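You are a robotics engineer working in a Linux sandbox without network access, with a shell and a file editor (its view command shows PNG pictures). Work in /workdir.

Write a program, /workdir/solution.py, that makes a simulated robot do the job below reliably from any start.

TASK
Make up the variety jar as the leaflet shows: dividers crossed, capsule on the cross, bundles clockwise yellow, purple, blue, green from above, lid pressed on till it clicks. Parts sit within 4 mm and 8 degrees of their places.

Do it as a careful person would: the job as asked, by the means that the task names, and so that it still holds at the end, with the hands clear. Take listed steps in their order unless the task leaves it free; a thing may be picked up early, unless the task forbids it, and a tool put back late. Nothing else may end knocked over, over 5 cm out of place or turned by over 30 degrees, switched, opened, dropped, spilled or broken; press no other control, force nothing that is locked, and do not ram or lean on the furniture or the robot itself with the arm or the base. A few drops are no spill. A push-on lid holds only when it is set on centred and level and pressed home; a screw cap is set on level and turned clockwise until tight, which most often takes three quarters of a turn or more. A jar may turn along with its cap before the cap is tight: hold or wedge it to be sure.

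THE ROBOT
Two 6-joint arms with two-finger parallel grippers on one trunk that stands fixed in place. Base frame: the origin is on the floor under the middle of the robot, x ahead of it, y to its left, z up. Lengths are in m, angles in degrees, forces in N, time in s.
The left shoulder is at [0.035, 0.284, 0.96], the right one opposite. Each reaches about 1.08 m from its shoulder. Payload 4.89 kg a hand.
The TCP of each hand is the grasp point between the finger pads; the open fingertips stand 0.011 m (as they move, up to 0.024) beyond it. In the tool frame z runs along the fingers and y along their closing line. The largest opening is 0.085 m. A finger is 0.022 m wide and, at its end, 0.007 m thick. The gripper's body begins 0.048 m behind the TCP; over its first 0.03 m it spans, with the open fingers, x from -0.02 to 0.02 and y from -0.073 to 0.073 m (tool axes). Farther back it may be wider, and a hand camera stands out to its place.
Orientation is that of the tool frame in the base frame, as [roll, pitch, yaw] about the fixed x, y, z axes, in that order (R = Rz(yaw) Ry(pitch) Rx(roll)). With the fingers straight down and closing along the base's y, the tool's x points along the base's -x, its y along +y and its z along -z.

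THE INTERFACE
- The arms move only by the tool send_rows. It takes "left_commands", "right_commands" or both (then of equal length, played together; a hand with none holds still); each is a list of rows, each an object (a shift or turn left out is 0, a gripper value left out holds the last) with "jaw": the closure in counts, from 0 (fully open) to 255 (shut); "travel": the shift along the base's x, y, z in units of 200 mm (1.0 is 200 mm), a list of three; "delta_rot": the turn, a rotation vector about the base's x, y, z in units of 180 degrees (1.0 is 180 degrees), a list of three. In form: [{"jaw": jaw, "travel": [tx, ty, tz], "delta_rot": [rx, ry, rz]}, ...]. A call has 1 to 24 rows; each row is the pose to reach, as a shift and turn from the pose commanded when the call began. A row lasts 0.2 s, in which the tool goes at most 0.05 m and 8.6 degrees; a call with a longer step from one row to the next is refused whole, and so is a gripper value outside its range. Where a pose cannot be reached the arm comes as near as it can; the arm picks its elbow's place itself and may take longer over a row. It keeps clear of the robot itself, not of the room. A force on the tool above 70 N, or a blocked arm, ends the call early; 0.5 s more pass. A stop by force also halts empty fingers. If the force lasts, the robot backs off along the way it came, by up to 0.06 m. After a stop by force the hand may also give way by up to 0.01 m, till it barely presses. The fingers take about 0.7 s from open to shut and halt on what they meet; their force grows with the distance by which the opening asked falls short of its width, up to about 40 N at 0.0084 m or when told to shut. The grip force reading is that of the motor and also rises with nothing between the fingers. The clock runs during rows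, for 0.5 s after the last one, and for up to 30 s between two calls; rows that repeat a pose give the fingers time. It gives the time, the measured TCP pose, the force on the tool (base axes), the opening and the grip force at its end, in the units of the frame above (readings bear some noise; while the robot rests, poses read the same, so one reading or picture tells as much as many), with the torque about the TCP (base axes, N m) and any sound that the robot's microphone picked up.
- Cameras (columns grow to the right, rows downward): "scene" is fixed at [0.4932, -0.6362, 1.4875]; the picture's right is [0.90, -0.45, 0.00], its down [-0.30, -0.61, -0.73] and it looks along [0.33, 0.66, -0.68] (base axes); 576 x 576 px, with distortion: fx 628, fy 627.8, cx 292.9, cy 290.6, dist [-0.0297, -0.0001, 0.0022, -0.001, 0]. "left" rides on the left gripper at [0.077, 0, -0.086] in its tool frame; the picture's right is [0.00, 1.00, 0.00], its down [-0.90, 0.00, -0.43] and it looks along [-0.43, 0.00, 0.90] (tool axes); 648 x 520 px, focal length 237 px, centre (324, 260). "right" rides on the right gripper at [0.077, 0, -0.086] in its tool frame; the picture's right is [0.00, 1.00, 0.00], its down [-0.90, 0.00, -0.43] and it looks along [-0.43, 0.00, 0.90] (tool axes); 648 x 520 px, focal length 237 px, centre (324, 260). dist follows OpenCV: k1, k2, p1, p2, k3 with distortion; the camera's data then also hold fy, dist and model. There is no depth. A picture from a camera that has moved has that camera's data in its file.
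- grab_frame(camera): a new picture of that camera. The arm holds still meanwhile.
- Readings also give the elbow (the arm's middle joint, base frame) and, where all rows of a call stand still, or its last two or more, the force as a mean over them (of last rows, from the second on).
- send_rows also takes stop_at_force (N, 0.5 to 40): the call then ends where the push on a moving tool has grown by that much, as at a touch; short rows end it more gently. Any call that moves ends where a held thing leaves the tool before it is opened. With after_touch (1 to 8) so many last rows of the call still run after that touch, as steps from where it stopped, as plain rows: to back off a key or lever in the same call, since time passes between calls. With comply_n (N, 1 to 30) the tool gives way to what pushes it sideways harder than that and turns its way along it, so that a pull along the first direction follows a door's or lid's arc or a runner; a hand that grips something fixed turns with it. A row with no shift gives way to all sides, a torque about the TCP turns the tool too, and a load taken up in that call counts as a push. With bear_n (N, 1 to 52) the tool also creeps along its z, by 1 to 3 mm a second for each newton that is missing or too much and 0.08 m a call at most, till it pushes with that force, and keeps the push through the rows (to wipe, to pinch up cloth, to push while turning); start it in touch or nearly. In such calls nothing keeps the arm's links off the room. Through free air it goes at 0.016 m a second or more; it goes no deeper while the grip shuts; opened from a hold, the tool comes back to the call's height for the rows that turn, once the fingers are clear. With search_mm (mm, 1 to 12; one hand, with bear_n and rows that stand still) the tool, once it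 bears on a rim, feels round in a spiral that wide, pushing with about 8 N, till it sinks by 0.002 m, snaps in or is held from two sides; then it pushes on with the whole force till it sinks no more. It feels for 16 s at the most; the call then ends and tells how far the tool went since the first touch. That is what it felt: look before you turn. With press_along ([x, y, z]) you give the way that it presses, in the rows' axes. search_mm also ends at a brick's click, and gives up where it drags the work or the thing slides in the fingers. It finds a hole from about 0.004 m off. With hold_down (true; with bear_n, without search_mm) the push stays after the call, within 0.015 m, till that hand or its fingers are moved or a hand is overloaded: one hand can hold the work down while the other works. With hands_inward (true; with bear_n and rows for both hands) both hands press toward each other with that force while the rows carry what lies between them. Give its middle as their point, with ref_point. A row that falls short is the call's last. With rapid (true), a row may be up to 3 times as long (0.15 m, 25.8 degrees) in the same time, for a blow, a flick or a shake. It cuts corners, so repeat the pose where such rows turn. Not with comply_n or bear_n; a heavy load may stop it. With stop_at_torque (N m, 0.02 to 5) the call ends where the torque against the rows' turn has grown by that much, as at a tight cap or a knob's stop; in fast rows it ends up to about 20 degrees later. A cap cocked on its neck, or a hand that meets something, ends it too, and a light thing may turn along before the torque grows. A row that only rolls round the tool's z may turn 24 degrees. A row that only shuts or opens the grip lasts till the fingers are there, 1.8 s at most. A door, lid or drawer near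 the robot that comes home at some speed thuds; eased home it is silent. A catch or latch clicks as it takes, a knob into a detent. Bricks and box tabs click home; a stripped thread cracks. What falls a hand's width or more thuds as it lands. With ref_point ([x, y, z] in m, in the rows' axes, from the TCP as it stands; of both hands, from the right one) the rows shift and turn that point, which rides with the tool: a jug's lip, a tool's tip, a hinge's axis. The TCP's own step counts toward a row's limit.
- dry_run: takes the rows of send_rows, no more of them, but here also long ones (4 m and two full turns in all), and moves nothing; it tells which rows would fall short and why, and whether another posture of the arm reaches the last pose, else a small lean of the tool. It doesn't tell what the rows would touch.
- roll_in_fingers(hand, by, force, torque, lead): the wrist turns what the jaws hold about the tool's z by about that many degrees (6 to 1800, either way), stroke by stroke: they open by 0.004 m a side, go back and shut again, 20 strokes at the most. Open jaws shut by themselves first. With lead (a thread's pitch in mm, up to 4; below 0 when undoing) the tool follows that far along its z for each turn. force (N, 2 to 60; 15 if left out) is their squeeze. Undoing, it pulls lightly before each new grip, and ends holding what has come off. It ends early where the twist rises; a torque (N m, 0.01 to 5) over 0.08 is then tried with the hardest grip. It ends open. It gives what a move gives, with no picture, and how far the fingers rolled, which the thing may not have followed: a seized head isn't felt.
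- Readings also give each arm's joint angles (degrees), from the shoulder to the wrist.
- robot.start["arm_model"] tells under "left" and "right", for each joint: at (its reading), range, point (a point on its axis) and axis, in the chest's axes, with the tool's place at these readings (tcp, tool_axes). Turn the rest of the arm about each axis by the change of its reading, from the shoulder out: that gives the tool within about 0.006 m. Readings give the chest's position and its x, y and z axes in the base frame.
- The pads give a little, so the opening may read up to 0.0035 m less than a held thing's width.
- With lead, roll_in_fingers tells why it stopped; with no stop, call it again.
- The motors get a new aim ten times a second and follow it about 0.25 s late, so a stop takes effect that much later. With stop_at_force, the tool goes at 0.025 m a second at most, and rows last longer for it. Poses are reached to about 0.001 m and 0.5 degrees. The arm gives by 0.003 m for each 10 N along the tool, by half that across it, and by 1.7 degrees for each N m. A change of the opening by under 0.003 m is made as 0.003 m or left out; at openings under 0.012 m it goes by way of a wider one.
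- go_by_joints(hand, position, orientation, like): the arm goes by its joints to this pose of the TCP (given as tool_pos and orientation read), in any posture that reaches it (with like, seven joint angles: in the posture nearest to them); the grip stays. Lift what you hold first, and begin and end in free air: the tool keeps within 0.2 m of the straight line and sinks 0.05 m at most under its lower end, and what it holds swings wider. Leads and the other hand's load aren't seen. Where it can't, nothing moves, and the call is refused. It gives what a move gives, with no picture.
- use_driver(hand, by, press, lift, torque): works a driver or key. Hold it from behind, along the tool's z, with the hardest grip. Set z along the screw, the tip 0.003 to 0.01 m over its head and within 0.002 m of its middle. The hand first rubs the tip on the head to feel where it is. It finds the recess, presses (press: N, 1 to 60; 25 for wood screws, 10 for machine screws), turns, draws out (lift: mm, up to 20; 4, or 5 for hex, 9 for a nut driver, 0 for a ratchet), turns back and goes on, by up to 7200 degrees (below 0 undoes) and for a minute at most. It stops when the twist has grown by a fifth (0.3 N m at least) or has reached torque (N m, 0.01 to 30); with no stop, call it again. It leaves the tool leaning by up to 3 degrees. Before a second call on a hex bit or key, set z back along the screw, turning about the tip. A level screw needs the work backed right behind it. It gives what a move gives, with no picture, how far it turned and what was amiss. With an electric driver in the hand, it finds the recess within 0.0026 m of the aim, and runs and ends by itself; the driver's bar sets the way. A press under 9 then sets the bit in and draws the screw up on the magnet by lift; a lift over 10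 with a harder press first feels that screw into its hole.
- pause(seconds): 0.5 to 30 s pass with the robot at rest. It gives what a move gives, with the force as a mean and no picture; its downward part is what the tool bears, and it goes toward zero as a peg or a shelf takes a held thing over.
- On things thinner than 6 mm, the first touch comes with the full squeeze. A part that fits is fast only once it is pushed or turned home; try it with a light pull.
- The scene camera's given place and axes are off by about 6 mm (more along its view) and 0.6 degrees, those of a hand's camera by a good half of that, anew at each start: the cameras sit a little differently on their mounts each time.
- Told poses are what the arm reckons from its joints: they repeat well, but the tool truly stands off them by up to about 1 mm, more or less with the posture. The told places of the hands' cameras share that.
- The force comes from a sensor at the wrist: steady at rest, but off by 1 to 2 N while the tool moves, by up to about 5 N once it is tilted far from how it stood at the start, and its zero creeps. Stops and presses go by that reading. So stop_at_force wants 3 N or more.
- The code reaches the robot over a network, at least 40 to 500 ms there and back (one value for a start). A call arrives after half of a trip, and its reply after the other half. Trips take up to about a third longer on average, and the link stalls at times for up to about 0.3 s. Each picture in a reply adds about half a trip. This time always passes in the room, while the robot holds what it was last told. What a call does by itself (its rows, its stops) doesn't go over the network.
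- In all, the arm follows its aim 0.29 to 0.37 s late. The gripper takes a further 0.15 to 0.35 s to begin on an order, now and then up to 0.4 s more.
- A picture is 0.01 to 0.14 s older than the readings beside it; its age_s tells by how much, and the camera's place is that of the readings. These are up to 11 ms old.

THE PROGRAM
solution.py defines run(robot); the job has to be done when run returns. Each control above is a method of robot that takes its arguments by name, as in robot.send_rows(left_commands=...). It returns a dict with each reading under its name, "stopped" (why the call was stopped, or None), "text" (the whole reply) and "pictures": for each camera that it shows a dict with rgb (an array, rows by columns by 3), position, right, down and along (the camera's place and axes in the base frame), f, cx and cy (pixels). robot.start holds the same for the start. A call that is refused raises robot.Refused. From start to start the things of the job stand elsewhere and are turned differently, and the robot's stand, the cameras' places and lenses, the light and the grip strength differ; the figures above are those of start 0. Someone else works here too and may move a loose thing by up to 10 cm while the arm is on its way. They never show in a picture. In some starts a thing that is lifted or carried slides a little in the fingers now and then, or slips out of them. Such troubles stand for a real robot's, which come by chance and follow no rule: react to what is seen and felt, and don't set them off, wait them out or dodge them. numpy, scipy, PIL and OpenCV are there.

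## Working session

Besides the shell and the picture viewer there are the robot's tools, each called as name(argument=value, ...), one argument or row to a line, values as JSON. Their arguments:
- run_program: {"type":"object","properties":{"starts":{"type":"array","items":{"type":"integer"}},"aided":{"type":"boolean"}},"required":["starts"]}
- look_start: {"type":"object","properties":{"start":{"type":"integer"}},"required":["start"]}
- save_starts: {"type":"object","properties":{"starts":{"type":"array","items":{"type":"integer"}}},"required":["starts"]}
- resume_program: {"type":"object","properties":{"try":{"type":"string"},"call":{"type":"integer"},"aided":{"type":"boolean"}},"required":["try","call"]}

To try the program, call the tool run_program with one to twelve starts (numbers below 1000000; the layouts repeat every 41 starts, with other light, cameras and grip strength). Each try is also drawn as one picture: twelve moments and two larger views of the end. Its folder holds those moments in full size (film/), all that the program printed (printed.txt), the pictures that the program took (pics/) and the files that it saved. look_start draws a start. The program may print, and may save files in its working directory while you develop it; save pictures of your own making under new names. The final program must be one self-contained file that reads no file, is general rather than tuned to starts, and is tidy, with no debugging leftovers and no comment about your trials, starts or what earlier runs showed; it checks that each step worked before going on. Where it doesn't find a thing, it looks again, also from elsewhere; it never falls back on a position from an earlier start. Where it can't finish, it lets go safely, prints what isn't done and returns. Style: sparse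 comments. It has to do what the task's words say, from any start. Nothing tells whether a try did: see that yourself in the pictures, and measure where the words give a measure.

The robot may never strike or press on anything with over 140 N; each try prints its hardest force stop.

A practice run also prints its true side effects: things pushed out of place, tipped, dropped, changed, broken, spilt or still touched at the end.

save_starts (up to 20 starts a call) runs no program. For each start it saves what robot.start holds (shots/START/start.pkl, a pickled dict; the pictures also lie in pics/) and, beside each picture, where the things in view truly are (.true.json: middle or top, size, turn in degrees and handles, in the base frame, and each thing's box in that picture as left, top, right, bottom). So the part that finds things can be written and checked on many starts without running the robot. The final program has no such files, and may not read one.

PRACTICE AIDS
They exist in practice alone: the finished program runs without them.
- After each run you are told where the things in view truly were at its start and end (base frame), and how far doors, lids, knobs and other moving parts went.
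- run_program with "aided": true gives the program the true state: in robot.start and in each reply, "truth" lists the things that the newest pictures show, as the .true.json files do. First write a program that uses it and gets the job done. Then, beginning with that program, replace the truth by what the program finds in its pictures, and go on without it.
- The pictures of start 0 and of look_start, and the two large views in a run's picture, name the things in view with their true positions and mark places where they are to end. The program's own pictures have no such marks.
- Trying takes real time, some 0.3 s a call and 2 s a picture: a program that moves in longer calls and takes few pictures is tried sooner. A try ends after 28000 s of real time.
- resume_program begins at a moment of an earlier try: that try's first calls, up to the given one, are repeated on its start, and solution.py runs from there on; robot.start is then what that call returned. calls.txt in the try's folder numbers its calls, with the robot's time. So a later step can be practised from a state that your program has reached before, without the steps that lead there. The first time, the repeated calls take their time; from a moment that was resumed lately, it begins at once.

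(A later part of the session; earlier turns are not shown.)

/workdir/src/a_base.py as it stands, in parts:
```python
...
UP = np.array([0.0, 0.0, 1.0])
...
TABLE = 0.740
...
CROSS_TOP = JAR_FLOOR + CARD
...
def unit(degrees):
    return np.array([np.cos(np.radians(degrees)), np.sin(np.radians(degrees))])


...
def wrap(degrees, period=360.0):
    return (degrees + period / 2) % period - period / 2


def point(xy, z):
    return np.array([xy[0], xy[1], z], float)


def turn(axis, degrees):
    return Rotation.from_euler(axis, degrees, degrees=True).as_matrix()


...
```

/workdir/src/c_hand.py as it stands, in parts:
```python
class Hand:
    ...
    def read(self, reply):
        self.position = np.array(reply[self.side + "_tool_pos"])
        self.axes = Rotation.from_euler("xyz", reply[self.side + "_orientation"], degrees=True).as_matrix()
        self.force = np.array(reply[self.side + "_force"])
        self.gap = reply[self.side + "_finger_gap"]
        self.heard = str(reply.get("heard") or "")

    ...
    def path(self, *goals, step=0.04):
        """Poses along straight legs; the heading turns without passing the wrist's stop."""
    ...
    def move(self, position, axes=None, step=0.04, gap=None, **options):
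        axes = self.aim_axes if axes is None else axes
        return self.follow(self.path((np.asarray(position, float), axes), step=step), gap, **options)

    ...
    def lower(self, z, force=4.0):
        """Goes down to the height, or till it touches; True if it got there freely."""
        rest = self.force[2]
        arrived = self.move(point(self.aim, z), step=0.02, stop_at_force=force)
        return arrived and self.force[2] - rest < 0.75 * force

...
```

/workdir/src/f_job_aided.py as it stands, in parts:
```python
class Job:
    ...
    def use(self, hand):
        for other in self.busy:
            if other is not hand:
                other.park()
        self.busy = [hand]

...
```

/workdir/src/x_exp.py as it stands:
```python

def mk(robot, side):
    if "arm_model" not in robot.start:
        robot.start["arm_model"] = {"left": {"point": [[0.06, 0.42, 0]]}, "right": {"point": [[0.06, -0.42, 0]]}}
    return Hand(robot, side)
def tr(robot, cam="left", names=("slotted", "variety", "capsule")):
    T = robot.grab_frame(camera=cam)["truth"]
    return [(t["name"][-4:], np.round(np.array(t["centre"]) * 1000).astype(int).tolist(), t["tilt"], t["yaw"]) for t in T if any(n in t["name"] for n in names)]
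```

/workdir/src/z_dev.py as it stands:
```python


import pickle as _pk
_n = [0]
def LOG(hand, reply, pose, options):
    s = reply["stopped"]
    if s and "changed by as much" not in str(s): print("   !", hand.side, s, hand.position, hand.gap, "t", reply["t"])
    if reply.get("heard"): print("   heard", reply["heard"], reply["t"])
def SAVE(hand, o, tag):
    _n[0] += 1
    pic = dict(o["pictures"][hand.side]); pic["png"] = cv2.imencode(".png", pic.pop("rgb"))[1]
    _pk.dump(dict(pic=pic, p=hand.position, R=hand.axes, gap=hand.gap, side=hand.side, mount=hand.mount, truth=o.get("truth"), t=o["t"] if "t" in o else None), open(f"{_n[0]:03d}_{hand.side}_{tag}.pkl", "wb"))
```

run_program(
  starts=[0,3,9,19,7,15],
  aided=true,
)

```text
start 0: the program ran to its end; ended at 325 s after 203 calls; force stops 0; side effects: none; picture: runs/017_start0/film.png
truly, at the start (base frame, m): slotted divider middle [0.807, 0.26, 0.798], turned -68.0 degrees; slotted divider middle [0.862, 0.282, 0.798], turned -68.0 degrees; drying capsule middle [0.799, -0.052, 0.752], turned 126.0 degrees; small bundle middle [0.85, -0.297, 0.799], turned -73.0 degrees; small bundle middle [0.726, -0.267, 0.799], turned -61.0 degrees; small bundle middle [0.773, -0.344, 0.799], turned -49.0 degrees; small bundle middle [0.803, -0.22, 0.799], turned -37.0 degrees; knobbed copper lid middle [0.754, 0.448, 0.757], turned 8.0 degrees; variety jar middle [0.775, 0.03, 0.817], turned -90.0 degrees; bundle tray middle [0.788, -0.282, 0.748], turned -58.0 degrees
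truly, at the end (base frame, m): slotted divider middle [0.777, 0.029, 0.8], turned 90.0 degrees; slotted divider middle [0.777, 0.029, 0.8], turned 0.0 degrees; small bundle middle [0.798, 0.006, 0.805], turned -53.0 degrees; small bundle middle [0.755, 0.006, 0.805], turned -56.0 degrees; small bundle middle [0.754, 0.05, 0.805], turned -30.0 degrees; knobbed copper lid middle [0.776, 0.029, 0.894], turned 8.0 degrees
fir l -68.0 0 0 90; first down True [-0.00032695 -0.0002      0.00134358] [-0.3  0.   0.8]
sec l -68.0 0 0 0;    ! left stopped in row 3 (left hand): the held thing left the tool; the commanded pose is now the measured one [0.8616 0.2817 0.8985] 0.0 t 100.2
LOST on lift second 0.0
sec l -68.0 0 0 0; mesh [0.7907 0.7906 0.7896 0.7871 0.7713]
after second [('ivider', [1, 0, 800], 1, 90.0), ('ivider', [1, 0, 800], 180, 0.0)] [0.776 0.029]
cap r 105 25 0 0; aside [ 0.74 -0.13] [ 0.741 -0.13 ]
cap l 0 0 0 0;  peck 0 [0. 0.] True [ 0.1 -0.1 -8.1] [-0.3 -0.1  0.4]
after capsule [('ivider', [0, 0, 800], 0, 90.0), ('ivider', [1, 0, 800], 180, 0.0), ('apsule', [1, 0, 854], 0, 1.0)] [0.776 0.029]
pur r 0 5 0 30; SLIP purple [-0.5  0.   5.3] 1 0.0372
blu r 0 0 0 0; gre r 0 0 0 0; SLIP green [0.1 0.7 4.1] 0 0.0372
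yel r 0 0 0 0; lid l 0 0 0 0;    heard snap 315.9
after lid [('ivider', [1, 0, 800], 0, 90.0), ('ivider', [1, 0, 800], 180, 0.0), ('apsule', [1, 0, 854], 0, 1.0), ('bundle', [24, 21, 805], 0, -48.0), ('bundle', [22, -23, 805], 0, -53.0), ('bundle', [-21, -23, 805], 0, -56.0), ('bundle', [-22, 21, 805], 0, -30.0), ('er lid', [0, 0, 894], 0, 8.0)] [0.776 0.029]

start 3: the program ran to its end; ended at 339 s after 174 calls; force stops 0; side effects: none; picture: runs/017_start3/film.png
truly, at the start (base frame, m): slotted divider middle [0.69, 0.347, 0.798], turned -120.0 degrees; slotted divider middle [0.742, 0.317, 0.798], turned -120.0 degrees; drying capsule middle [0.922, -0.037, 0.752], turned -6.0 degrees; small bundle middle [0.932, -0.347, 0.799], turned -95.0 degrees; small bundle middle [0.828, -0.273, 0.799], turned -83.0 degrees; small bundle middle [0.843, -0.362, 0.799], turned -71.0 degrees; small bundle middle [0.917, -0.258, 0.799], turned -59.0 degrees; knobbed copper lid middle [0.914, 0.413, 0.757], turned 89.0 degrees; divider stand middle [0.716, 0.332, 0.755], turned -120.0 degrees; variety jar middle [0.775, 0.03, 0.817], turned -90.0 degrees
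truly, at the end (base frame, m): slotted divider middle [0.775, 0.032, 0.8], turned -90.0 degrees; slotted divider middle [0.775, 0.032, 0.8], turned -180.0 degrees; drying capsule middle [0.775, 0.032, 0.854], turned 0.0 degrees; small bundle middle [0.798, 0.054, 0.805], turned -68.0 degrees; small bundle middle [0.798, 0.01, 0.805], turned -76.0 degrees; small bundle middle [0.754, 0.01, 0.805], turned -74.0 degrees; small bundle middle [0.754, 0.053, 0.805], turned -55.0 degrees; knobbed copper lid middle [0.914, 0.413, 0.757], turned 77.0 degrees; divider stand middle [0.714, 0.333, 0.755], turned -120.0 degrees; leaflet middle [1.106, 0.082, 0.873], turned -77.0 degrees; variety jar middle [0.776, 0.031, 0.817], turned -90.0 degrees
fir l 60.0 0 0 90; first down True [-0.00032695  0.0003      0.00064358] [0.1 0.2 0.2]
sec l 60.0 0 0 0; mesh [0.7922 0.7914 0.79   0.788  0.7849 0.7713]
after second [('ivider', [-1, 1, 800], 1, -90.0), ('ivider', [-1, 1, 800], 180, -180.0)] [0.776 0.031]
cap r 15 10 0 0;  peck 0 [0. 0.] True [-0.1  0.3 -8.1] [ 0.2 -0.1  1.1]
after capsule [('ivider', [-1, 1, 800], 0, -90.0), ('ivider', [-1, 1, 800], 180, -180.0), ('apsule', [-1, 1, 854], 0, 0.0)] [0.776 0.031]
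pur r 0 5 0 30; blu r 0 5 0 0; gre r 0 0 0 0; yel r 0 0 0 0; SLIP yellow [-0.1 -0.3  4.9] 0 0.0371
lid l 0 0 0 0;    ! left stopped in row 4 (left hand): the held thing left the tool; the commanded pose is now the measured one [0.904  0.3866 0.9598] 0.0 t 338.5
   heard thud 338.5
SLIP lid [-10.   26.4 179.7] 0 0.0
TROUBLE lost lid

start 9: the program ran to its end; ended at 252 s after 153 calls; force stops 0; side effects: gj ultra is still touched; picture: runs/017_start9/film.png
truly, at the start (base frame, m): slotted divider middle [0.905, 0.154, 0.798], turned -79.0 degrees; slotted divider middle [0.964, 0.165, 0.798], turned -79.0 degrees; drying capsule middle [0.819, 0.252, 0.752], turned 138.0 degrees; small bundle middle [0.95, -0.41, 0.799], turned -97.0 degrees; small bundle middle [0.849, -0.334, 0.799], turned -85.0 degrees; small bundle middle [0.861, -0.423, 0.799], turned -73.0 degrees; small bundle middle [0.938, -0.321, 0.799], turned -61.0 degrees; knobbed copper lid middle [0.967, 0.442, 0.757], turned -169.0 degrees; divider stand middle [0.934, 0.159, 0.755], turned -79.0 degrees; variety jar middle [0.875, -0.02, 0.817], turned -90.0 degrees; bundle tray middle [0.899, -0.372, 0.748], turned -82.0 degrees
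truly, at the end (base frame, m): slotted divider middle [0.876, -0.018, 0.8], turned -90.0 degrees; slotted divider middle [0.876, -0.018, 0.8], turned -2.0 degrees; drying capsule middle [0.876, -0.018, 0.854], turned 88.0 degrees; small bundle middle [0.897, 0.006, 0.805], turned -94.0 degrees; small bundle middle [0.898, -0.043, 0.805], turned -66.0 degrees; small bundle middle [0.856, -0.037, 0.805], turned -80.0 degrees; small bundle middle [0.854, 0.001, 0.905], turned -29.0 degrees; knobbed copper lid middle [0.967, 0.442, 0.757], turned -169.0 degrees; variety jar middle [0.876, -0.019, 0.817], turned -90.0 degrees; divider stand middle [0.934, 0.16, 0.755], turned -79.0 degrees; leaflet middle [1.13, 0.009, 0.873], turned -90.0 degrees; bundle tray middle [0.899, -0.372, 0.748], turned -82.0 degrees
fir l -79.0 5 0 -90; first down True [-4.31787695e-04  8.14538415e-05  1.03595256e-03] [-1.3 -0.6  0.1]
sec l -79.0 20 0.008 0; mesh [0.791  0.7895 0.7823 0.7711]
after second [('ivider', [0, 0, 800], 0, -90.0), ('ivider', [0, 0, 800], 180, 0.0)] [ 0.876 -0.019]
cap l 0 10 0 -45;  peck 0 [0. 0.] True [-0.  -0.3 -8.1] [-1.1 -0.6  0.6]
after capsule [('ivider', [0, 0, 800], 0, -90.0), ('ivider', [0, 0, 800], 180, 0.0), ('apsule', [0, 0, 854], 0, 91.0)] [ 0.876 -0.019]
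pur r 0 20 0 15; blu r 0 15 0 15; gre r 0 10 0 0; yel r 0 10 0 30; TROUBLE bundle

start 19: the program ran to its end; ended at 277 s after 161 calls; force stops 0; side effects: none; picture: runs/017_start19/film.png
truly, at the start (base frame, m): slotted divider middle [0.832, 0.372, 0.798], turned -111.0 degrees; slotted divider middle [0.888, 0.351, 0.798], turned -111.0 degrees; drying capsule middle [0.914, 0.074, 0.752], turned 32.0 degrees; small bundle middle [0.935, -0.319, 0.799], turned -73.0 degrees; small bundle middle [0.811, -0.291, 0.799], turned -61.0 degrees; small bundle middle [0.859, -0.367, 0.799], turned -49.0 degrees; small bundle middle [0.887, -0.243, 0.799], turned -37.0 degrees; knobbed copper lid middle [0.694, 0.284, 0.757], turned 155.0 degrees; divider stand middle [0.86, 0.361, 0.755], turned -111.0 degrees; variety jar middle [0.825, 0.08, 0.817], turned -90.0 degrees
truly, at the end (base frame, m): slotted divider middle [0.827, 0.079, 0.8], turned -90.0 degrees; slotted divider middle [0.827, 0.079, 0.8], turned -179.0 degrees; drying capsule middle [0.914, 0.074, 0.752], turned 32.0 degrees; small bundle middle [0.85, 0.1, 0.805], turned -24.0 degrees; small bundle middle [0.849, 0.057, 0.805], turned -25.0 degrees; small bundle middle [0.805, 0.059, 0.805], turned -51.0 degrees; small bundle middle [0.805, 0.099, 0.805], turned -17.0 degrees; knobbed copper lid middle [0.827, 0.08, 0.894], turned 155.0 degrees
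fir l 69.0 0 0 90; first down True [-0.00052695  0.          0.00094358] [-0.6 -0.1  0.4]
sec l 69.0 0 0 0; mesh [0.7908 0.7903 0.7879 0.7849 0.7707]
after second [('ivider', [0, 0, 800], 0, -90.0), ('ivider', [0, 0, 800], 180, 180.0)] [0.827 0.08 ]
TROUBLE no plan capsule
pur r -15 20 0 30; blu r 0 15 0 30; gre r 0 10 0 0; yel r 0 15 0 15; lid l 0 0 0 0;    heard snap 267.5
after lid [('ivider', [0, -1, 800], 0, -90.0), ('ivider', [0, -1, 800], 180, -179.0), ('bundle', [23, 20, 805], 0, -24.0), ('bundle', [22, -23, 805], 0, -25.0), ('bundle', [-22, -21, 805], 0, -51.0), ('bundle', [-22, 19, 805], 0, -17.0), ('er lid', [0, 0, 894], 0, 155.0)] [0.827 0.08 ]

start 7: the program ran to its end; ended at 76 s after 44 calls; force stops 0; side effects: none; picture: runs/017_start7/film.png
truly, at the start (base frame, m): slotted divider middle [0.644, 0.191, 0.798], turned -81.0 degrees; slotted divider middle [0.703, 0.201, 0.798], turned -81.0 degrees; drying capsule middle [0.822, 0.018, 0.752], turned 58.0 degrees; small bundle middle [0.758, -0.349, 0.799], turned -137.0 degrees; small bundle middle [0.73, -0.225, 0.799], turned -125.0 degrees; small bundle middle [0.682, -0.301, 0.799], turned -113.0 degrees; small bundle middle [0.806, -0.273, 0.799], turned -101.0 degrees; knobbed copper lid middle [0.936, 0.346, 0.757], turned 93.0 degrees; bundle tray middle [0.744, -0.287, 0.748], turned -122.0 degrees; variety jar middle [0.775, -0.07, 0.817], turned -90.0 degrees; divider stand middle [0.674, 0.196, 0.755], turned -81.0 degrees
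truly, at the end (base frame, m): slotted divider middle [0.674, 0.028, 0.756], turned -6.0 degrees; slotted divider middle [0.702, 0.201, 0.798], turned -81.0 degrees; drying capsule middle [0.822, 0.018, 0.752], turned 58.0 degrees; small bundle middle [0.758, -0.349, 0.799], turned -137.0 degrees; small bundle middle [0.73, -0.225, 0.799], turned -125.0 degrees; small bundle middle [0.682, -0.301, 0.799], turned -113.0 degrees; small bundle middle [0.806, -0.273, 0.799], turned -101.0 degrees; knobbed copper lid middle [0.936, 0.346, 0.757], turned 93.0 degrees; variety jar middle [0.775, -0.07, 0.817], turned -90.0 degrees; divider stand middle [0.673, 0.196, 0.755], turned -81.0 degrees; leaflet middle [1.058, 0.008, 0.873], turned -86.0 degrees; bundle tray middle [0.744, -0.287, 0.748], turned -122.0 degrees
fir l -81.0 0 0 90;    ! left stopped in row 15 (left hand): the held thing left the tool; the commanded pose is now the measured one [0.6996 0.0593 1.0117] 0.0 t 75.8
   heard thud 75.8
SLIP first [ -62.3 -117.   126.4] 0 0.0
TROUBLE lost first

start 15: the program ran to its end; ended at 351 s after 183 calls; force stops 0; side effects: none; picture: runs/017_start15/film.png
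truly, at the start (base frame, m): slotted divider middle [0.861, 0.347, 0.798], turned -107.0 degrees; slotted divider middle [0.918, 0.33, 0.798], turned -107.0 degrees; drying capsule middle [0.79, 0.291, 0.752], turned -118.0 degrees; small bundle middle [0.859, -0.254, 0.799], turned -108.0 degrees; small bundle middle [0.773, -0.159, 0.799], turned -96.0 degrees; small bundle middle [0.769, -0.249, 0.799], turned -84.0 degrees; small bundle middle [0.863, -0.164, 0.799], turned -72.0 degrees; knobbed copper lid middle [0.827, 0.658, 0.757], turned 15.0 degrees; variety jar middle [0.775, 0.13, 0.817], turned -90.0 degrees
truly, at the end (base frame, m): slotted divider middle [0.774, 0.131, 0.8], turned -90.0 degrees; slotted divider middle [0.774, 0.131, 0.8], turned 180.0 degrees; small bundle middle [0.797, 0.152, 0.805], turned -84.0 degrees; small bundle middle [0.797, 0.11, 0.805], turned -77.0 degrees; small bundle middle [0.754, 0.108, 0.805], turned -48.0 degrees; small bundle middle [0.753, 0.155, 0.805], turned -44.0 degrees; knobbed copper lid middle [0.776, 0.131, 0.894], turned 15.0 degrees
fir l 73.0 0 0 90; first down True [-2.69467379e-05 -2.00000000e-04  9.43581600e-04] [ 0.1 -0.3  0.1]
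sec l 73.0 0 0 0; mesh [0.7906 0.7904 0.789  0.7873 0.7713]
after second [('ivider', [0, -1, 800], 1, -90.0), ('ivider', [-1, 0, 800], 180, -180.0)] [0.775 0.131]
cap l 0 0 0 0;  peck 0 [0. 0.] True [ 0.5 -0.2 -7.9] [-0.1 -0.2  0.3]
after capsule [('ivider', [-1, -1, 800], 0, -90.0), ('ivider', [-1, 0, 800], 180, -180.0), ('apsule', [0, 0, 854], 0, -91.0)] [0.775 0.131]
pur r 0 20 0 15; blu l -15 10 0 0; gre r 0 5 0 30; yel r 0 10 0 30; lid l 0 0 0 0;    heard snap 340.8
after lid [('ivider', [-2, 0, 800], 0, -90.0), ('ivider', [-2, 0, 800], 180, 180.0), ('apsule', [-1, 0, 854], 0, -91.0), ('bundle', [21, 21, 805], 0, -84.0), ('bundle', [21, -21, 805], 0, -77.0), ('bundle', [-22, -23, 805], 0, -48.0), ('bundle', [-23, 24, 805], 0, -44.0), ('er lid', [0, 0, 894], 0, 15.0)] [0.776 0.131]
```

```bash
cd /workdir; cat > mont.py <<'E'
import cv2,pickle,numpy as np,sys,glob
def rec(f):
    d=pickle.load(open(f,'rb'))
    if 'png' in d['pic']: d['pic']['rgb']=cv2.imdecode(d['pic']['png'],1)
    return d
def load(f):
    if f.endswith('.pkl'): return cv2.cvtColor(rec(f)['pic']['rgb'],cv2.COLOR_RGB2BGR)
    return cv2.imread(f)
def G(p): return sorted(glob.glob('runs/'+p))
def mont(files,out='v/a.png',crop=None,z=1.,cols=2,gain=1.):
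    ims=[load(f) if isinstance(f,str) else f for f in files]
    if crop: ims=[i[crop[1]:crop[3],crop[0]:crop[2]] for i in ims]
    ims=[cv2.convertScaleAbs(cv2.resize(i,None,fx=z,fy=z,interpolation=cv2.INTER_CUBIC),alpha=gain) for i in ims]
    while len(ims)%cols: ims.append(ims[0]*0)
    cv2.imwrite(out,np.vstack([np.hstack(ims[i:i+cols]) for i in range(0,len(ims),cols)]))
E
python3 -c "
from mont import *
mont(G('017_start3/*survey*')+G('017_start3/*left_cal[0124]*'),cols=2,crop=(0,0,648,400))"
```

```text
(no output)
```

View /workdir/v/a.png

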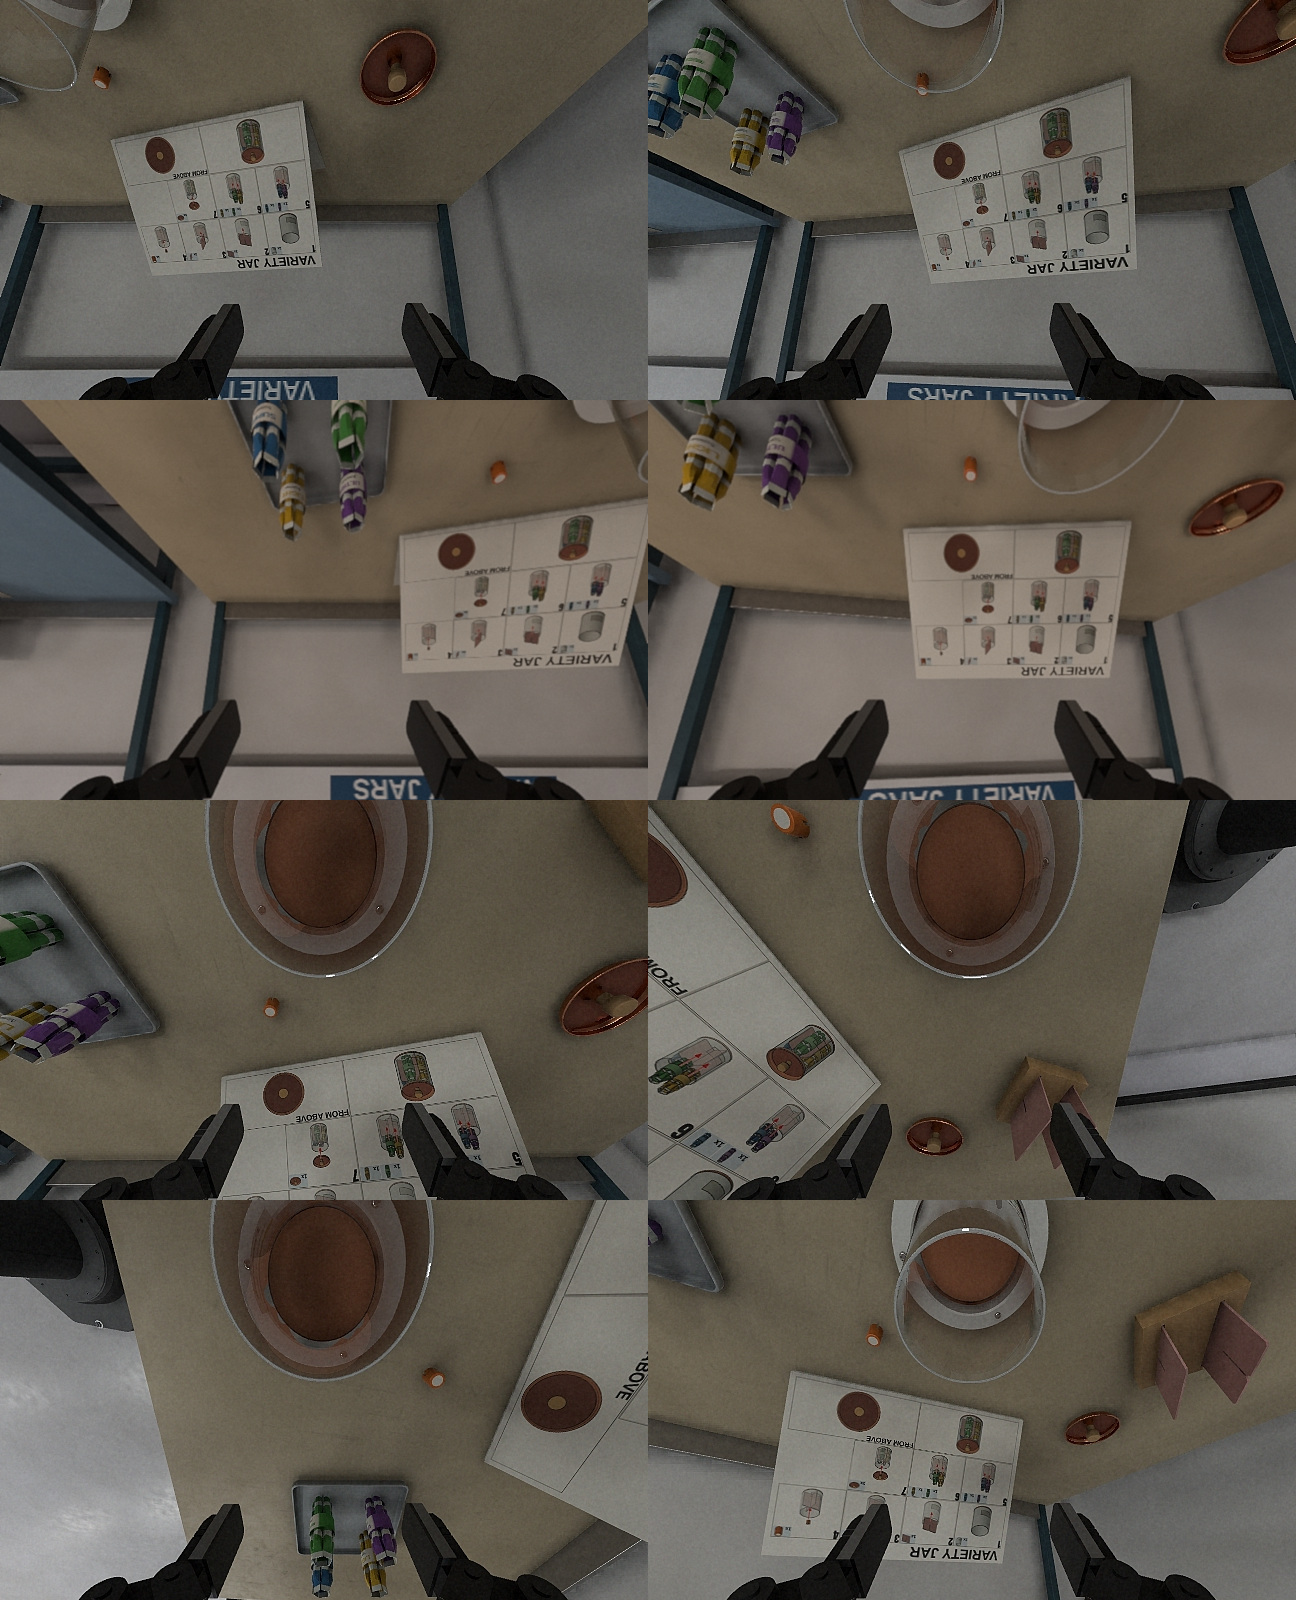

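```bash
cd /workdir; python3 -c "
from mont import *
r='017_start15/'
mont(sum([G(r+'*'+t+'.pkl')[:1] for t in ['stand_first','pre_first','grip_first','over_first','after_first','pre_second','over_second','after_second','pre_capsule','grip_capsule','near_capsule','after_capsule']],[]),cols=3,crop=(164,0,484,400),z=1.25,gain=1.3)"
```

```text
(no output)
```

View /workdir/v/a.png

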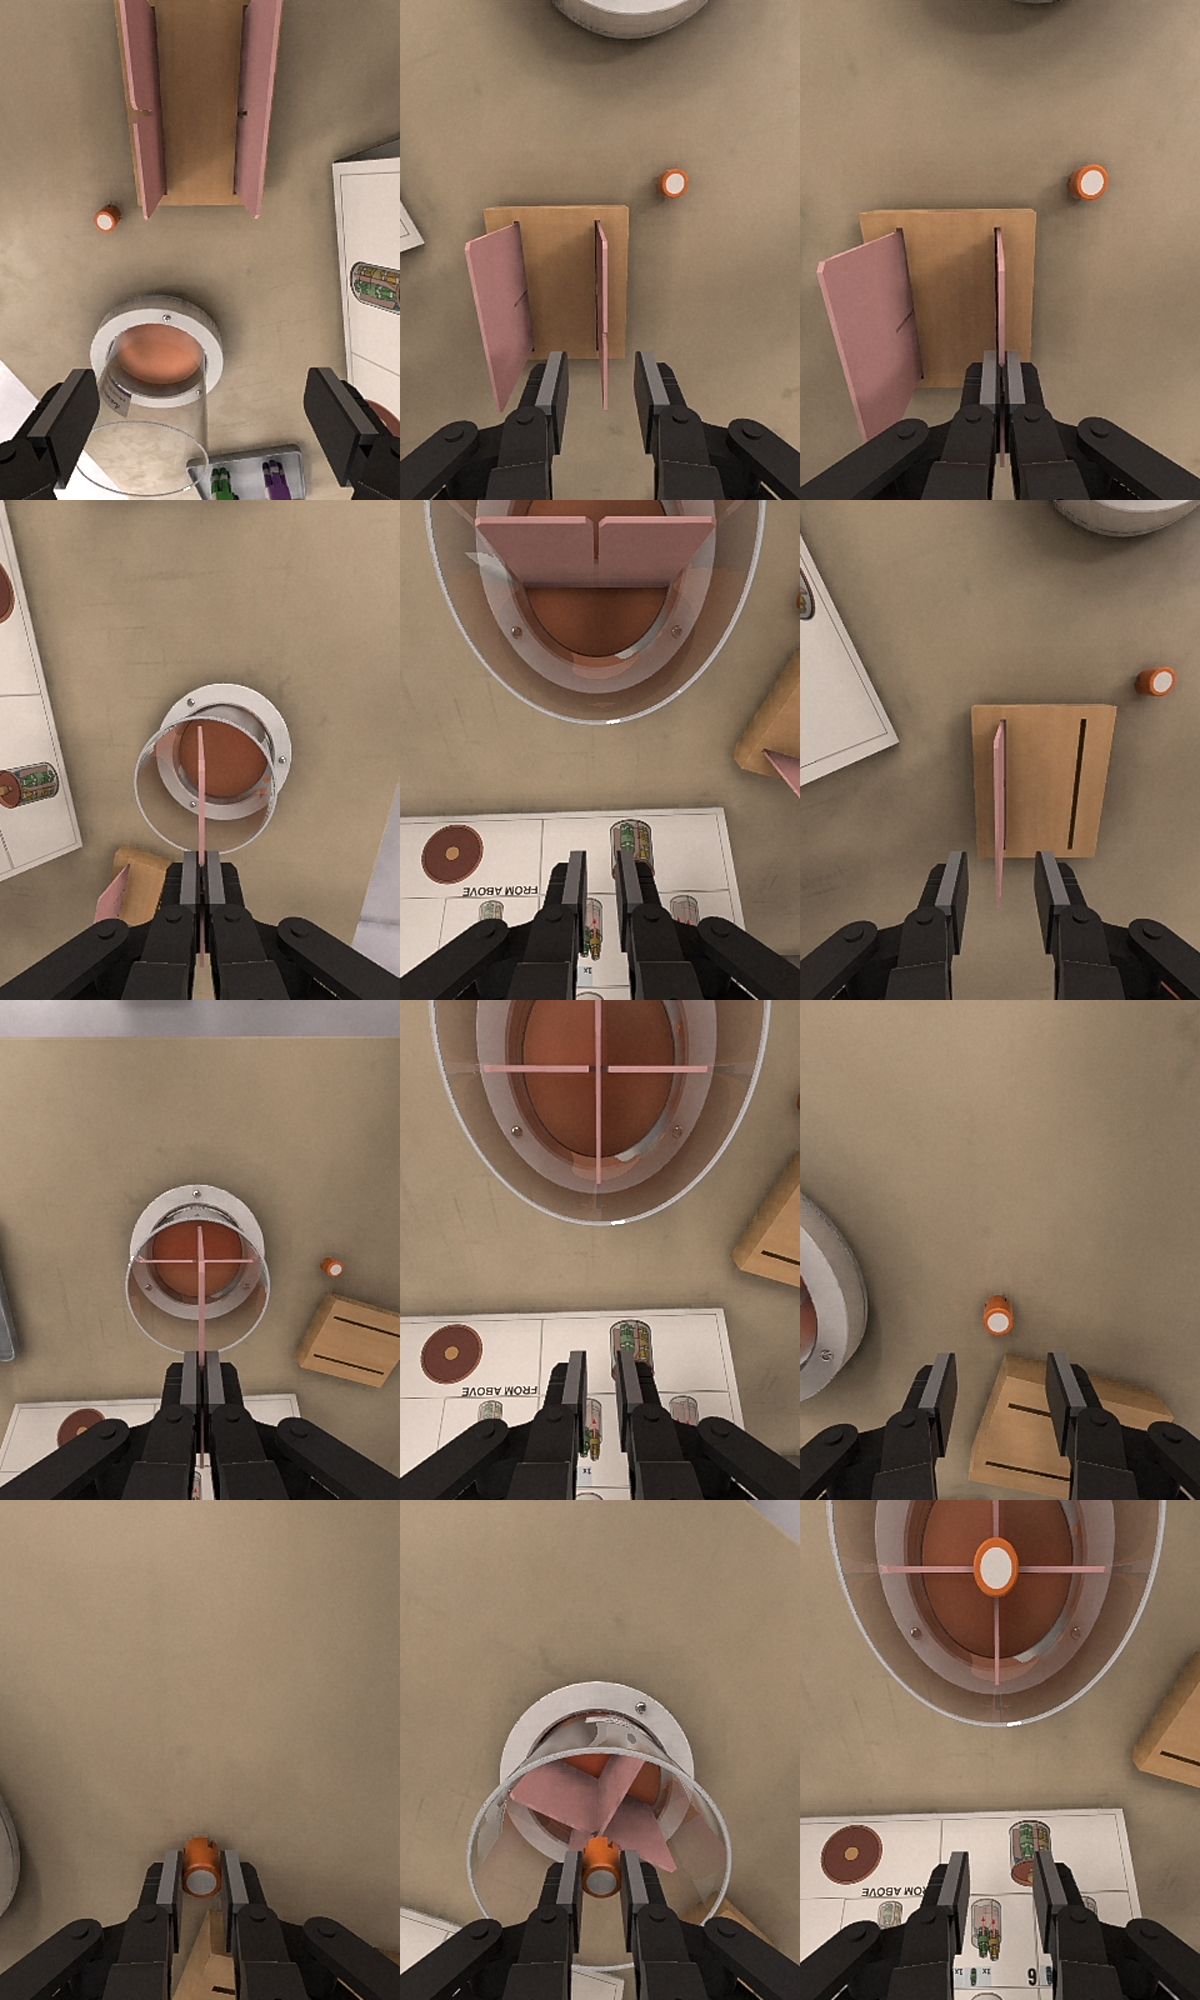

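```bash
cd /workdir; python3 -c "
from mont import *
r='017_start15/'
mont(sum([G(r+'*'+t+'.pkl')[:1] for t in ['pre_purple','grip_purple','over_purple','pre_green','grip_green','over_green','after_yellow','pre_lid','over_lid']],[]),cols=3,crop=(164,0,484,400),z=1.25,gain=1.3)"
```

```text
(no output)
```

View /workdir/v/a.png

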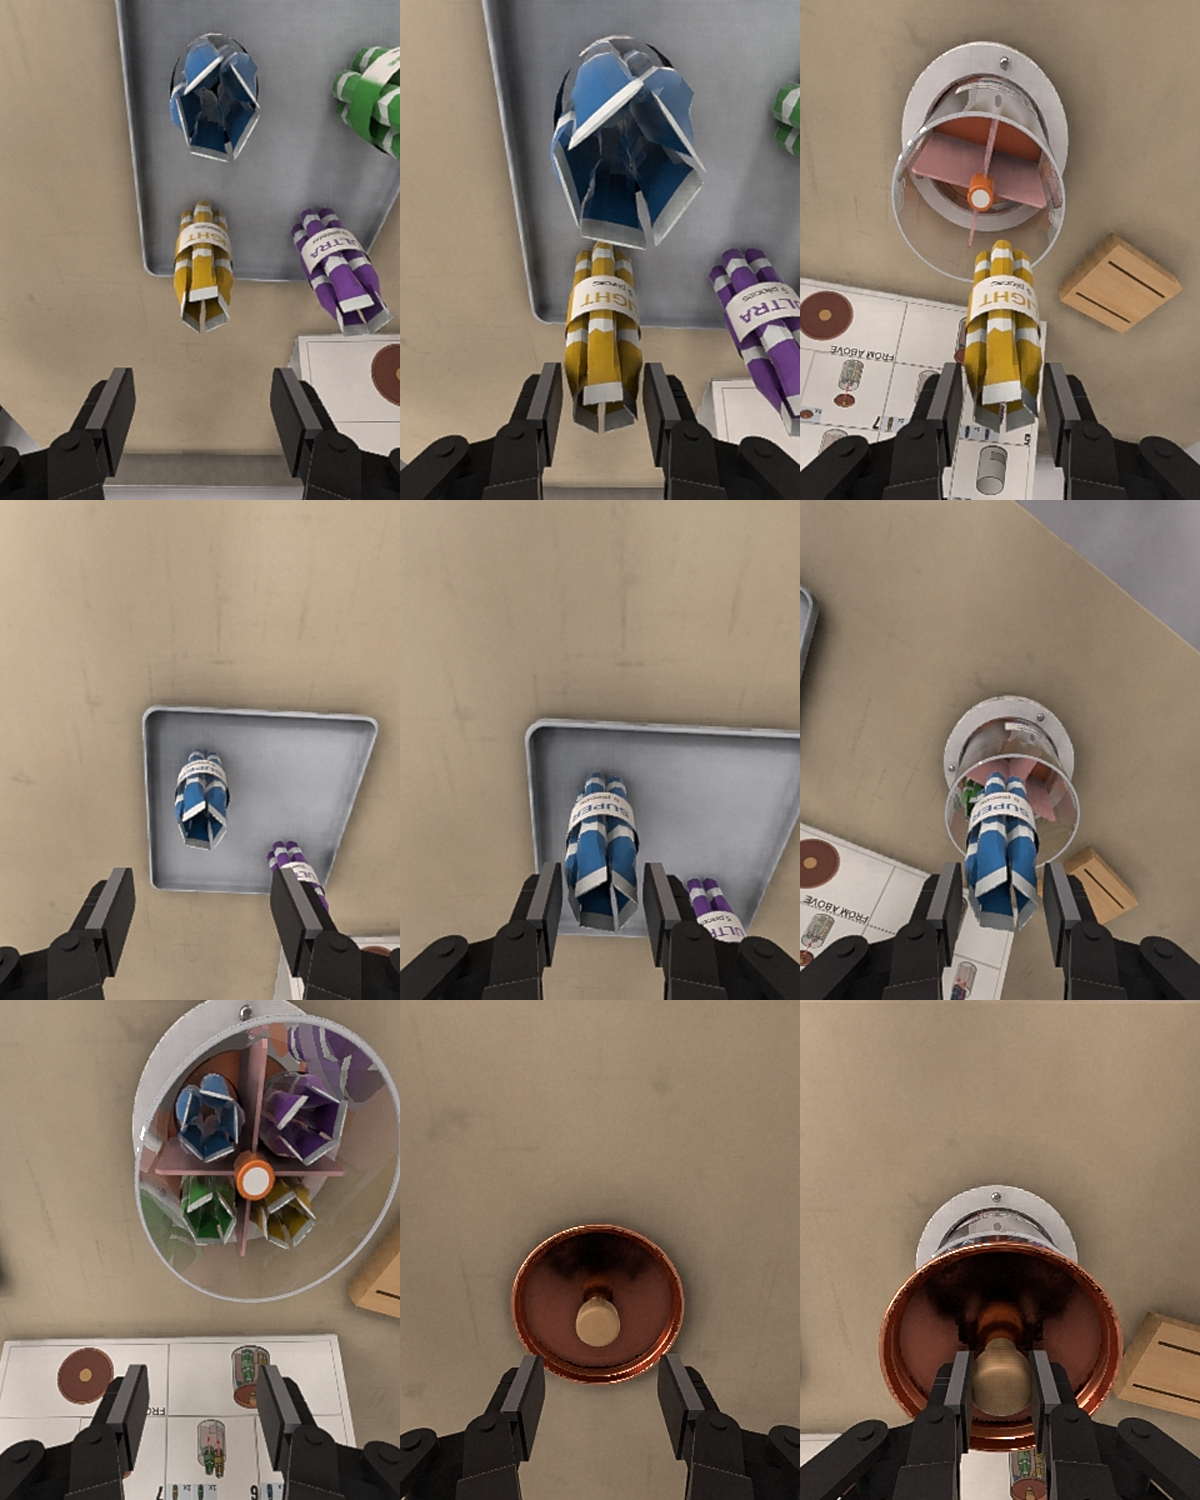

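```bash
cd /workdir; cat > src/e1_view.py <<'E'
class View:
    """A picture from a hand's camera, with the hand's mount correction applied."""

    def __init__(self, picture, mount):
        self.rgb = picture["rgb"].astype(np.float32)
        self.told_eye = np.array(picture["position"], float)
        self.told_axes = np.array([picture["right"], picture["down"], picture["along"]], float).T
        self.matrix = np.array([[picture["f"], 0, picture["cx"] - 0.5],
                                [0, picture.get("fy", picture["f"]), picture["cy"] - 0.5], [0, 0, 1]])
        if picture.get("dist") is not None:
            self.rgb = cv2.undistort(self.rgb, self.matrix, np.array(picture["dist"], float))
        self.set_mount(mount)

    def set_mount(self, mount):
        self.eye = self.told_eye + self.told_axes @ mount[:3]
        self.axes = self.told_axes @ Rotation.from_rotvec(mount[3:]).as_matrix()

    def pixels(self, points):
        local = (np.asarray(points) - self.eye) @ self.axes
        return (local @ self.matrix.T)[..., :2] / np.maximum(local[..., 2:], 1e-3)

    def rays(self, pixels):
        flat = (pixels - self.matrix[:2, 2]) / self.matrix.diagonal()[:2]
        return np.concatenate([flat, np.ones_like(flat[..., :1])], -1) @ self.axes.T

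    def ground(self, pixels, z):
        rays = self.rays(pixels)
        return (self.eye + rays * (z - self.eye[2]) / np.minimum(rays[..., 2:], -1e-3))[..., :2]

    def sample(self, image, points, outside=np.nan):
        pixels = self.pixels(points)
        return map_coordinates(image, [pixels[..., 1], pixels[..., 0]], order=1, cval=outside)


E
cat > dev.py <<'E'
import json,pickle,glob,sys,os
from mont import *
for f in ['a_base','b_shape','c_hand','d_plan','e1_view']+[x for x in ['e2_see'] if os.path.exists('src/'+x+'.py')]:
    exec(open('src/'+f+'.py').read())
def shot(s,c):
    st=pickle.load(open(f'shots/{s}/start.pkl','rb'))
    return st['pictures'][c], json.load(open(f'shots/{s}/pics/000_{c}.true.json'))['things']
E
cat > t1.py <<'E'
from dev import *
import matplotlib; matplotlib.use('Agg'); import matplotlib.pyplot as plt
E
python3 t1.py; cat > t1.py <<'E'
from dev import *
W=900; img=np.full((W,W,3),255,np.uint8)
def put(a,b,col,r=1): cv2.circle(img,(int(W/2+a*220),int(W/2-b*220)),r,col,-1)
for v in np.arange(-2,2.1,.5):
    cv2.line(img,(int(W/2+v*220),0),(int(W/2+v*220),W),(220,220,220)); cv2.line(img,(0,int(W/2+v*220)),(W,int(W/2+v*220)),(220,220,220))
rng=np.random.default_rng(0)
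for s in range(20):
  for c in ('left','right'):
    pic,T=shot(s,c); v=View(pic,np.zeros(6))
    sm=cv2.GaussianBlur(v.rgb,(0,0),0.8)
    g=np.array([(x,y,TABLE) for x in np.arange(.62,.85,.01) for y in np.arange(-.5,.6,.01)])
    col=np.stack([v.sample(sm[...,k],g) for k in range(3)],1); col=col[~np.isnan(col[:,0])]; col=col[col[:,1]>0.5*np.median(col[:,1])]
    t=np.median(col,0)
    if c=='left' or s<4: print(s,c,t.round(),np.round(np.log(t[[0,2]]/t[1]),2),end=' | ')
    for th in T:
        n=th['name']; cc=np.array(th['centre'])
        if 'bundle' in n and 'small' in n: P=cc+np.c_[rng.normal(0,.005,(40,2)),rng.uniform(-.05,.05,40)]; k=(200,0,0)
        elif 'slotted' in n: P=cc+np.outer(rng.uniform(-.04,.04,30),point(unit(th['yaw']),0))+np.outer(rng.uniform(-.01,.04,30),UP); k=(255,0,255)
        elif 'capsule' in n: P=cc+rng.normal(0,.002,(20,3)); k=(0,140,255)
        elif 'copper' in n: P=cc+np.c_[rng.normal(0,.02,(30,2)),np.full(30,-.005)]; k=(0,0,120)
        elif 'variety' in n: P=point(cc,.75)+np.c_[rng.normal(0,.02,(30,2)),np.zeros(30)]; k=(0,180,0)
        elif 'stand' in n: P=point(cc,.755)+np.outer(rng.uniform(-.05,.05,20),point(unit(th['yaw']),0))+[-.05,0,0]; k=(0,200,200)
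        else: continue
        col=np.stack([v.sample(sm[...,j],P) for j in range(3)],1); col=col[~np.isnan(col[:,0])]
        l=np.log((col+4)/(t+4))
        for q in l:
            if q.max()>-0.9: put(q[0]-q[1],q[2]-q[1],k)
cv2.imwrite('v/a.png',img)
E
python3 t1.py
```

```text
0 left [97. 85. 74.] [ 0.13 -0.14] | 0 right [112. 100.  87.] [ 0.11 -0.14] | 1 left [113.  99.  84.] [ 0.14 -0.17] | 1 right [98. 91. 79.] [ 0.07 -0.14] | 2 left [103.  93.  80.] [ 0.1  -0.14] | 2 right [110. 100.  89.] [ 0.09 -0.12] | 3 left [90. 83. 68.] [ 0.09 -0.19] | 3 right [115.  98.  79.] [ 0.16 -0.21] | 4 left [115. 104.  86.] [ 0.1 -0.2] | 5 left [102.  86.  70.] [ 0.18 -0.21] | 6 left [130. 111.  94.] [ 0.15 -0.17] | 7 left [117.  96.  74.] [ 0.19 -0.26] | 8 left [88. 81. 72.] [ 0.08 -0.12] | 9 left [101.  94.  82.] [ 0.08 -0.14] | 10 left [96. 83. 69.] [ 0.14 -0.2 ] | 11 left [111.  96.  81.] [ 0.14 -0.17] | 12 left [119. 108.  91.] [ 0.1  -0.17] | 13 left [86. 80. 70.] [ 0.07 -0.13] | 14 left [107.  95.  79.] [ 0.12 -0.18] | 15 left [123. 106.  87.] [ 0.15 -0.2 ] | 16 left [118. 106.  94.] [ 0.1  -0.12] | 17 left [90. 86. 79.] [ 0.05 -0.08] | 18 left [119. 105.  90.] [ 0.13 -0.15] | 19 left [101.  90.  76.] [ 0.11 -0.17] | Traceback (most recent call last):
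  File "/workdir/t1.py", line 2, in <module>
    import matplotlib; matplotlib.use('Agg'); import matplotlib.pyplot as plt
    ^^^^^^^^^^^^^^^^^
ModuleNotFoundError: No module named 'matplotlib'
```

View /workdir/v/a.png

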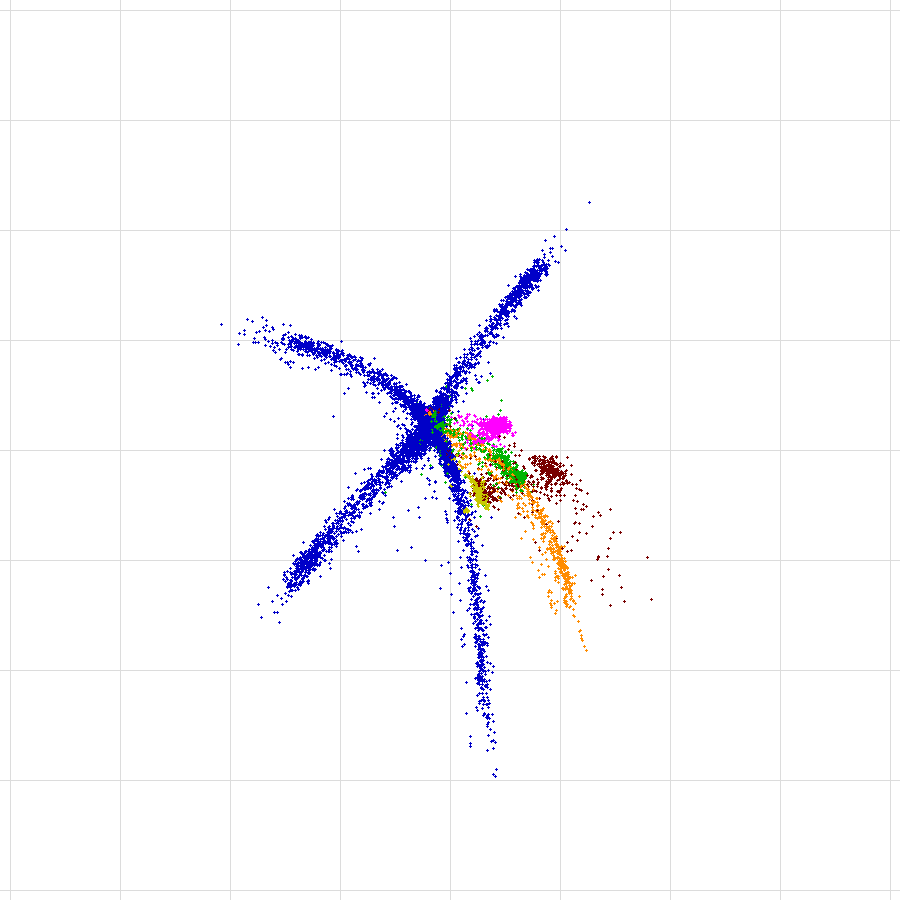

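```bash
cd /workdir; python3 - <<'E'
from mont import *
for f in G('017_start15/*capsule*')+G('017_start15/*_lid*')+G('017_start15/*yellow*'): print(f, rec(f)['t'])
E
grep grab runs/017_start15/calls.txt | sed -n '25,55p' | tr '\n' ';'
```

```text
runs/017_start15/025_left_pre_capsule.pkl None
runs/017_start15/026_left_grip_capsule.pkl None
runs/017_start15/027_left_held_capsule.pkl None
runs/017_start15/028_left_over_capsule.pkl None
runs/017_start15/029_left_near_capsule.pkl None
runs/017_start15/030_left_after_capsule.pkl None
runs/017_start15/047_left_pre_lid.pkl None
runs/017_start15/048_left_grip_lid.pkl None
runs/017_start15/049_left_over_lid.pkl None
runs/017_start15/050_left_after_lid.pkl None
runs/017_start15/043_right_pre_yellow.pkl None
runs/017_start15/044_right_grip_yellow.pkl None
runs/017_start15/045_right_over_yellow.pkl None
runs/017_start15/046_right_after_yellow.pkl None
83 163.8 s grab_frame;87 169.2 s grab_frame;89 171.3 s grab_frame;91 174.8 s grab_frame;93 176.5 s grab_frame;100 186.2 s grab_frame;103 195.1 s grab_frame;107 201.3 s grab_frame;110 207.5 s grab_frame;116 218.8 s grab_frame;120 230.8 s grab_frame;124 236.4 s grab_frame;127 241.5 s grab_frame;133 252.9 s grab_frame;136 261.4 s grab_frame;140 267.6 s grab_frame;143 273.1 s grab_frame;149 285.0 s grab_frame;151 288.6 s grab_frame;155 294.8 s grab_frame;158 300.2 s grab_frame;164 312.1 s grab_frame;167 321.5 s grab_frame;171 327.6 s grab_frame;174 334.3 s grab_frame;182 346.8 s grab_frame;
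```

```bash
cd /workdir; cat > exp.py <<'E'
def run(robot):
    h = mk(robot, "left")
    def state():
        T = robot.grab_frame(camera="left")["truth"]
        cap = [t for t in T if "capsule" in t["name"]][0]; dv = [t for t in T if "slotted" in t["name"]]
        return np.array(cap["centre"]), np.mean([t["centre"][:2] for t in dv], 0), wrap(np.mean([wrap(t["yaw"], 90) for t in dv]) - cap["yaw"], 90), cap["tilt"]
    for (dx, dy, da) in [(0,0,0),(1,0,0),(-1,0,0),(0,1,0),(0,-1,0),(1.7,0,0),(-1.7,0,0),(0,1.7,0),(0,-1.7,0),(1.2,1.2,0),(2.5,0,0),(0,2.5,0),(0,0,4),(0,0,-4),(0,0,8),(0,0,-8),(0,0,14)]:
        cap, cross, dyaw, tilt = state()
        home = h.aim + point(cross - cap[:2], CROSS_TOP + 0.012 - cap[2])
        h.move(home + np.array([dx, dy, 3]) / 1000, turn("z", dyaw + da) @ h.aim_axes)
        out = []
        for F in (4, 10):
            h.lower(home[2] - 0.008, F)
            out.append(np.round((h.position - home) * 1000, 1))
            if h.position[2] < home[2] - 0.005: break
        print((dx, dy, da), *out, h.force, tilt)
        h.move(point(h.aim, home[2] + 0.006), step=0.004)
E
cat src/a_base.py src/b_shape.py src/c_hand.py src/d_plan.py src/z_dev.py src/x_exp.py exp.py > solution.py
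```

```text
(no output)
```

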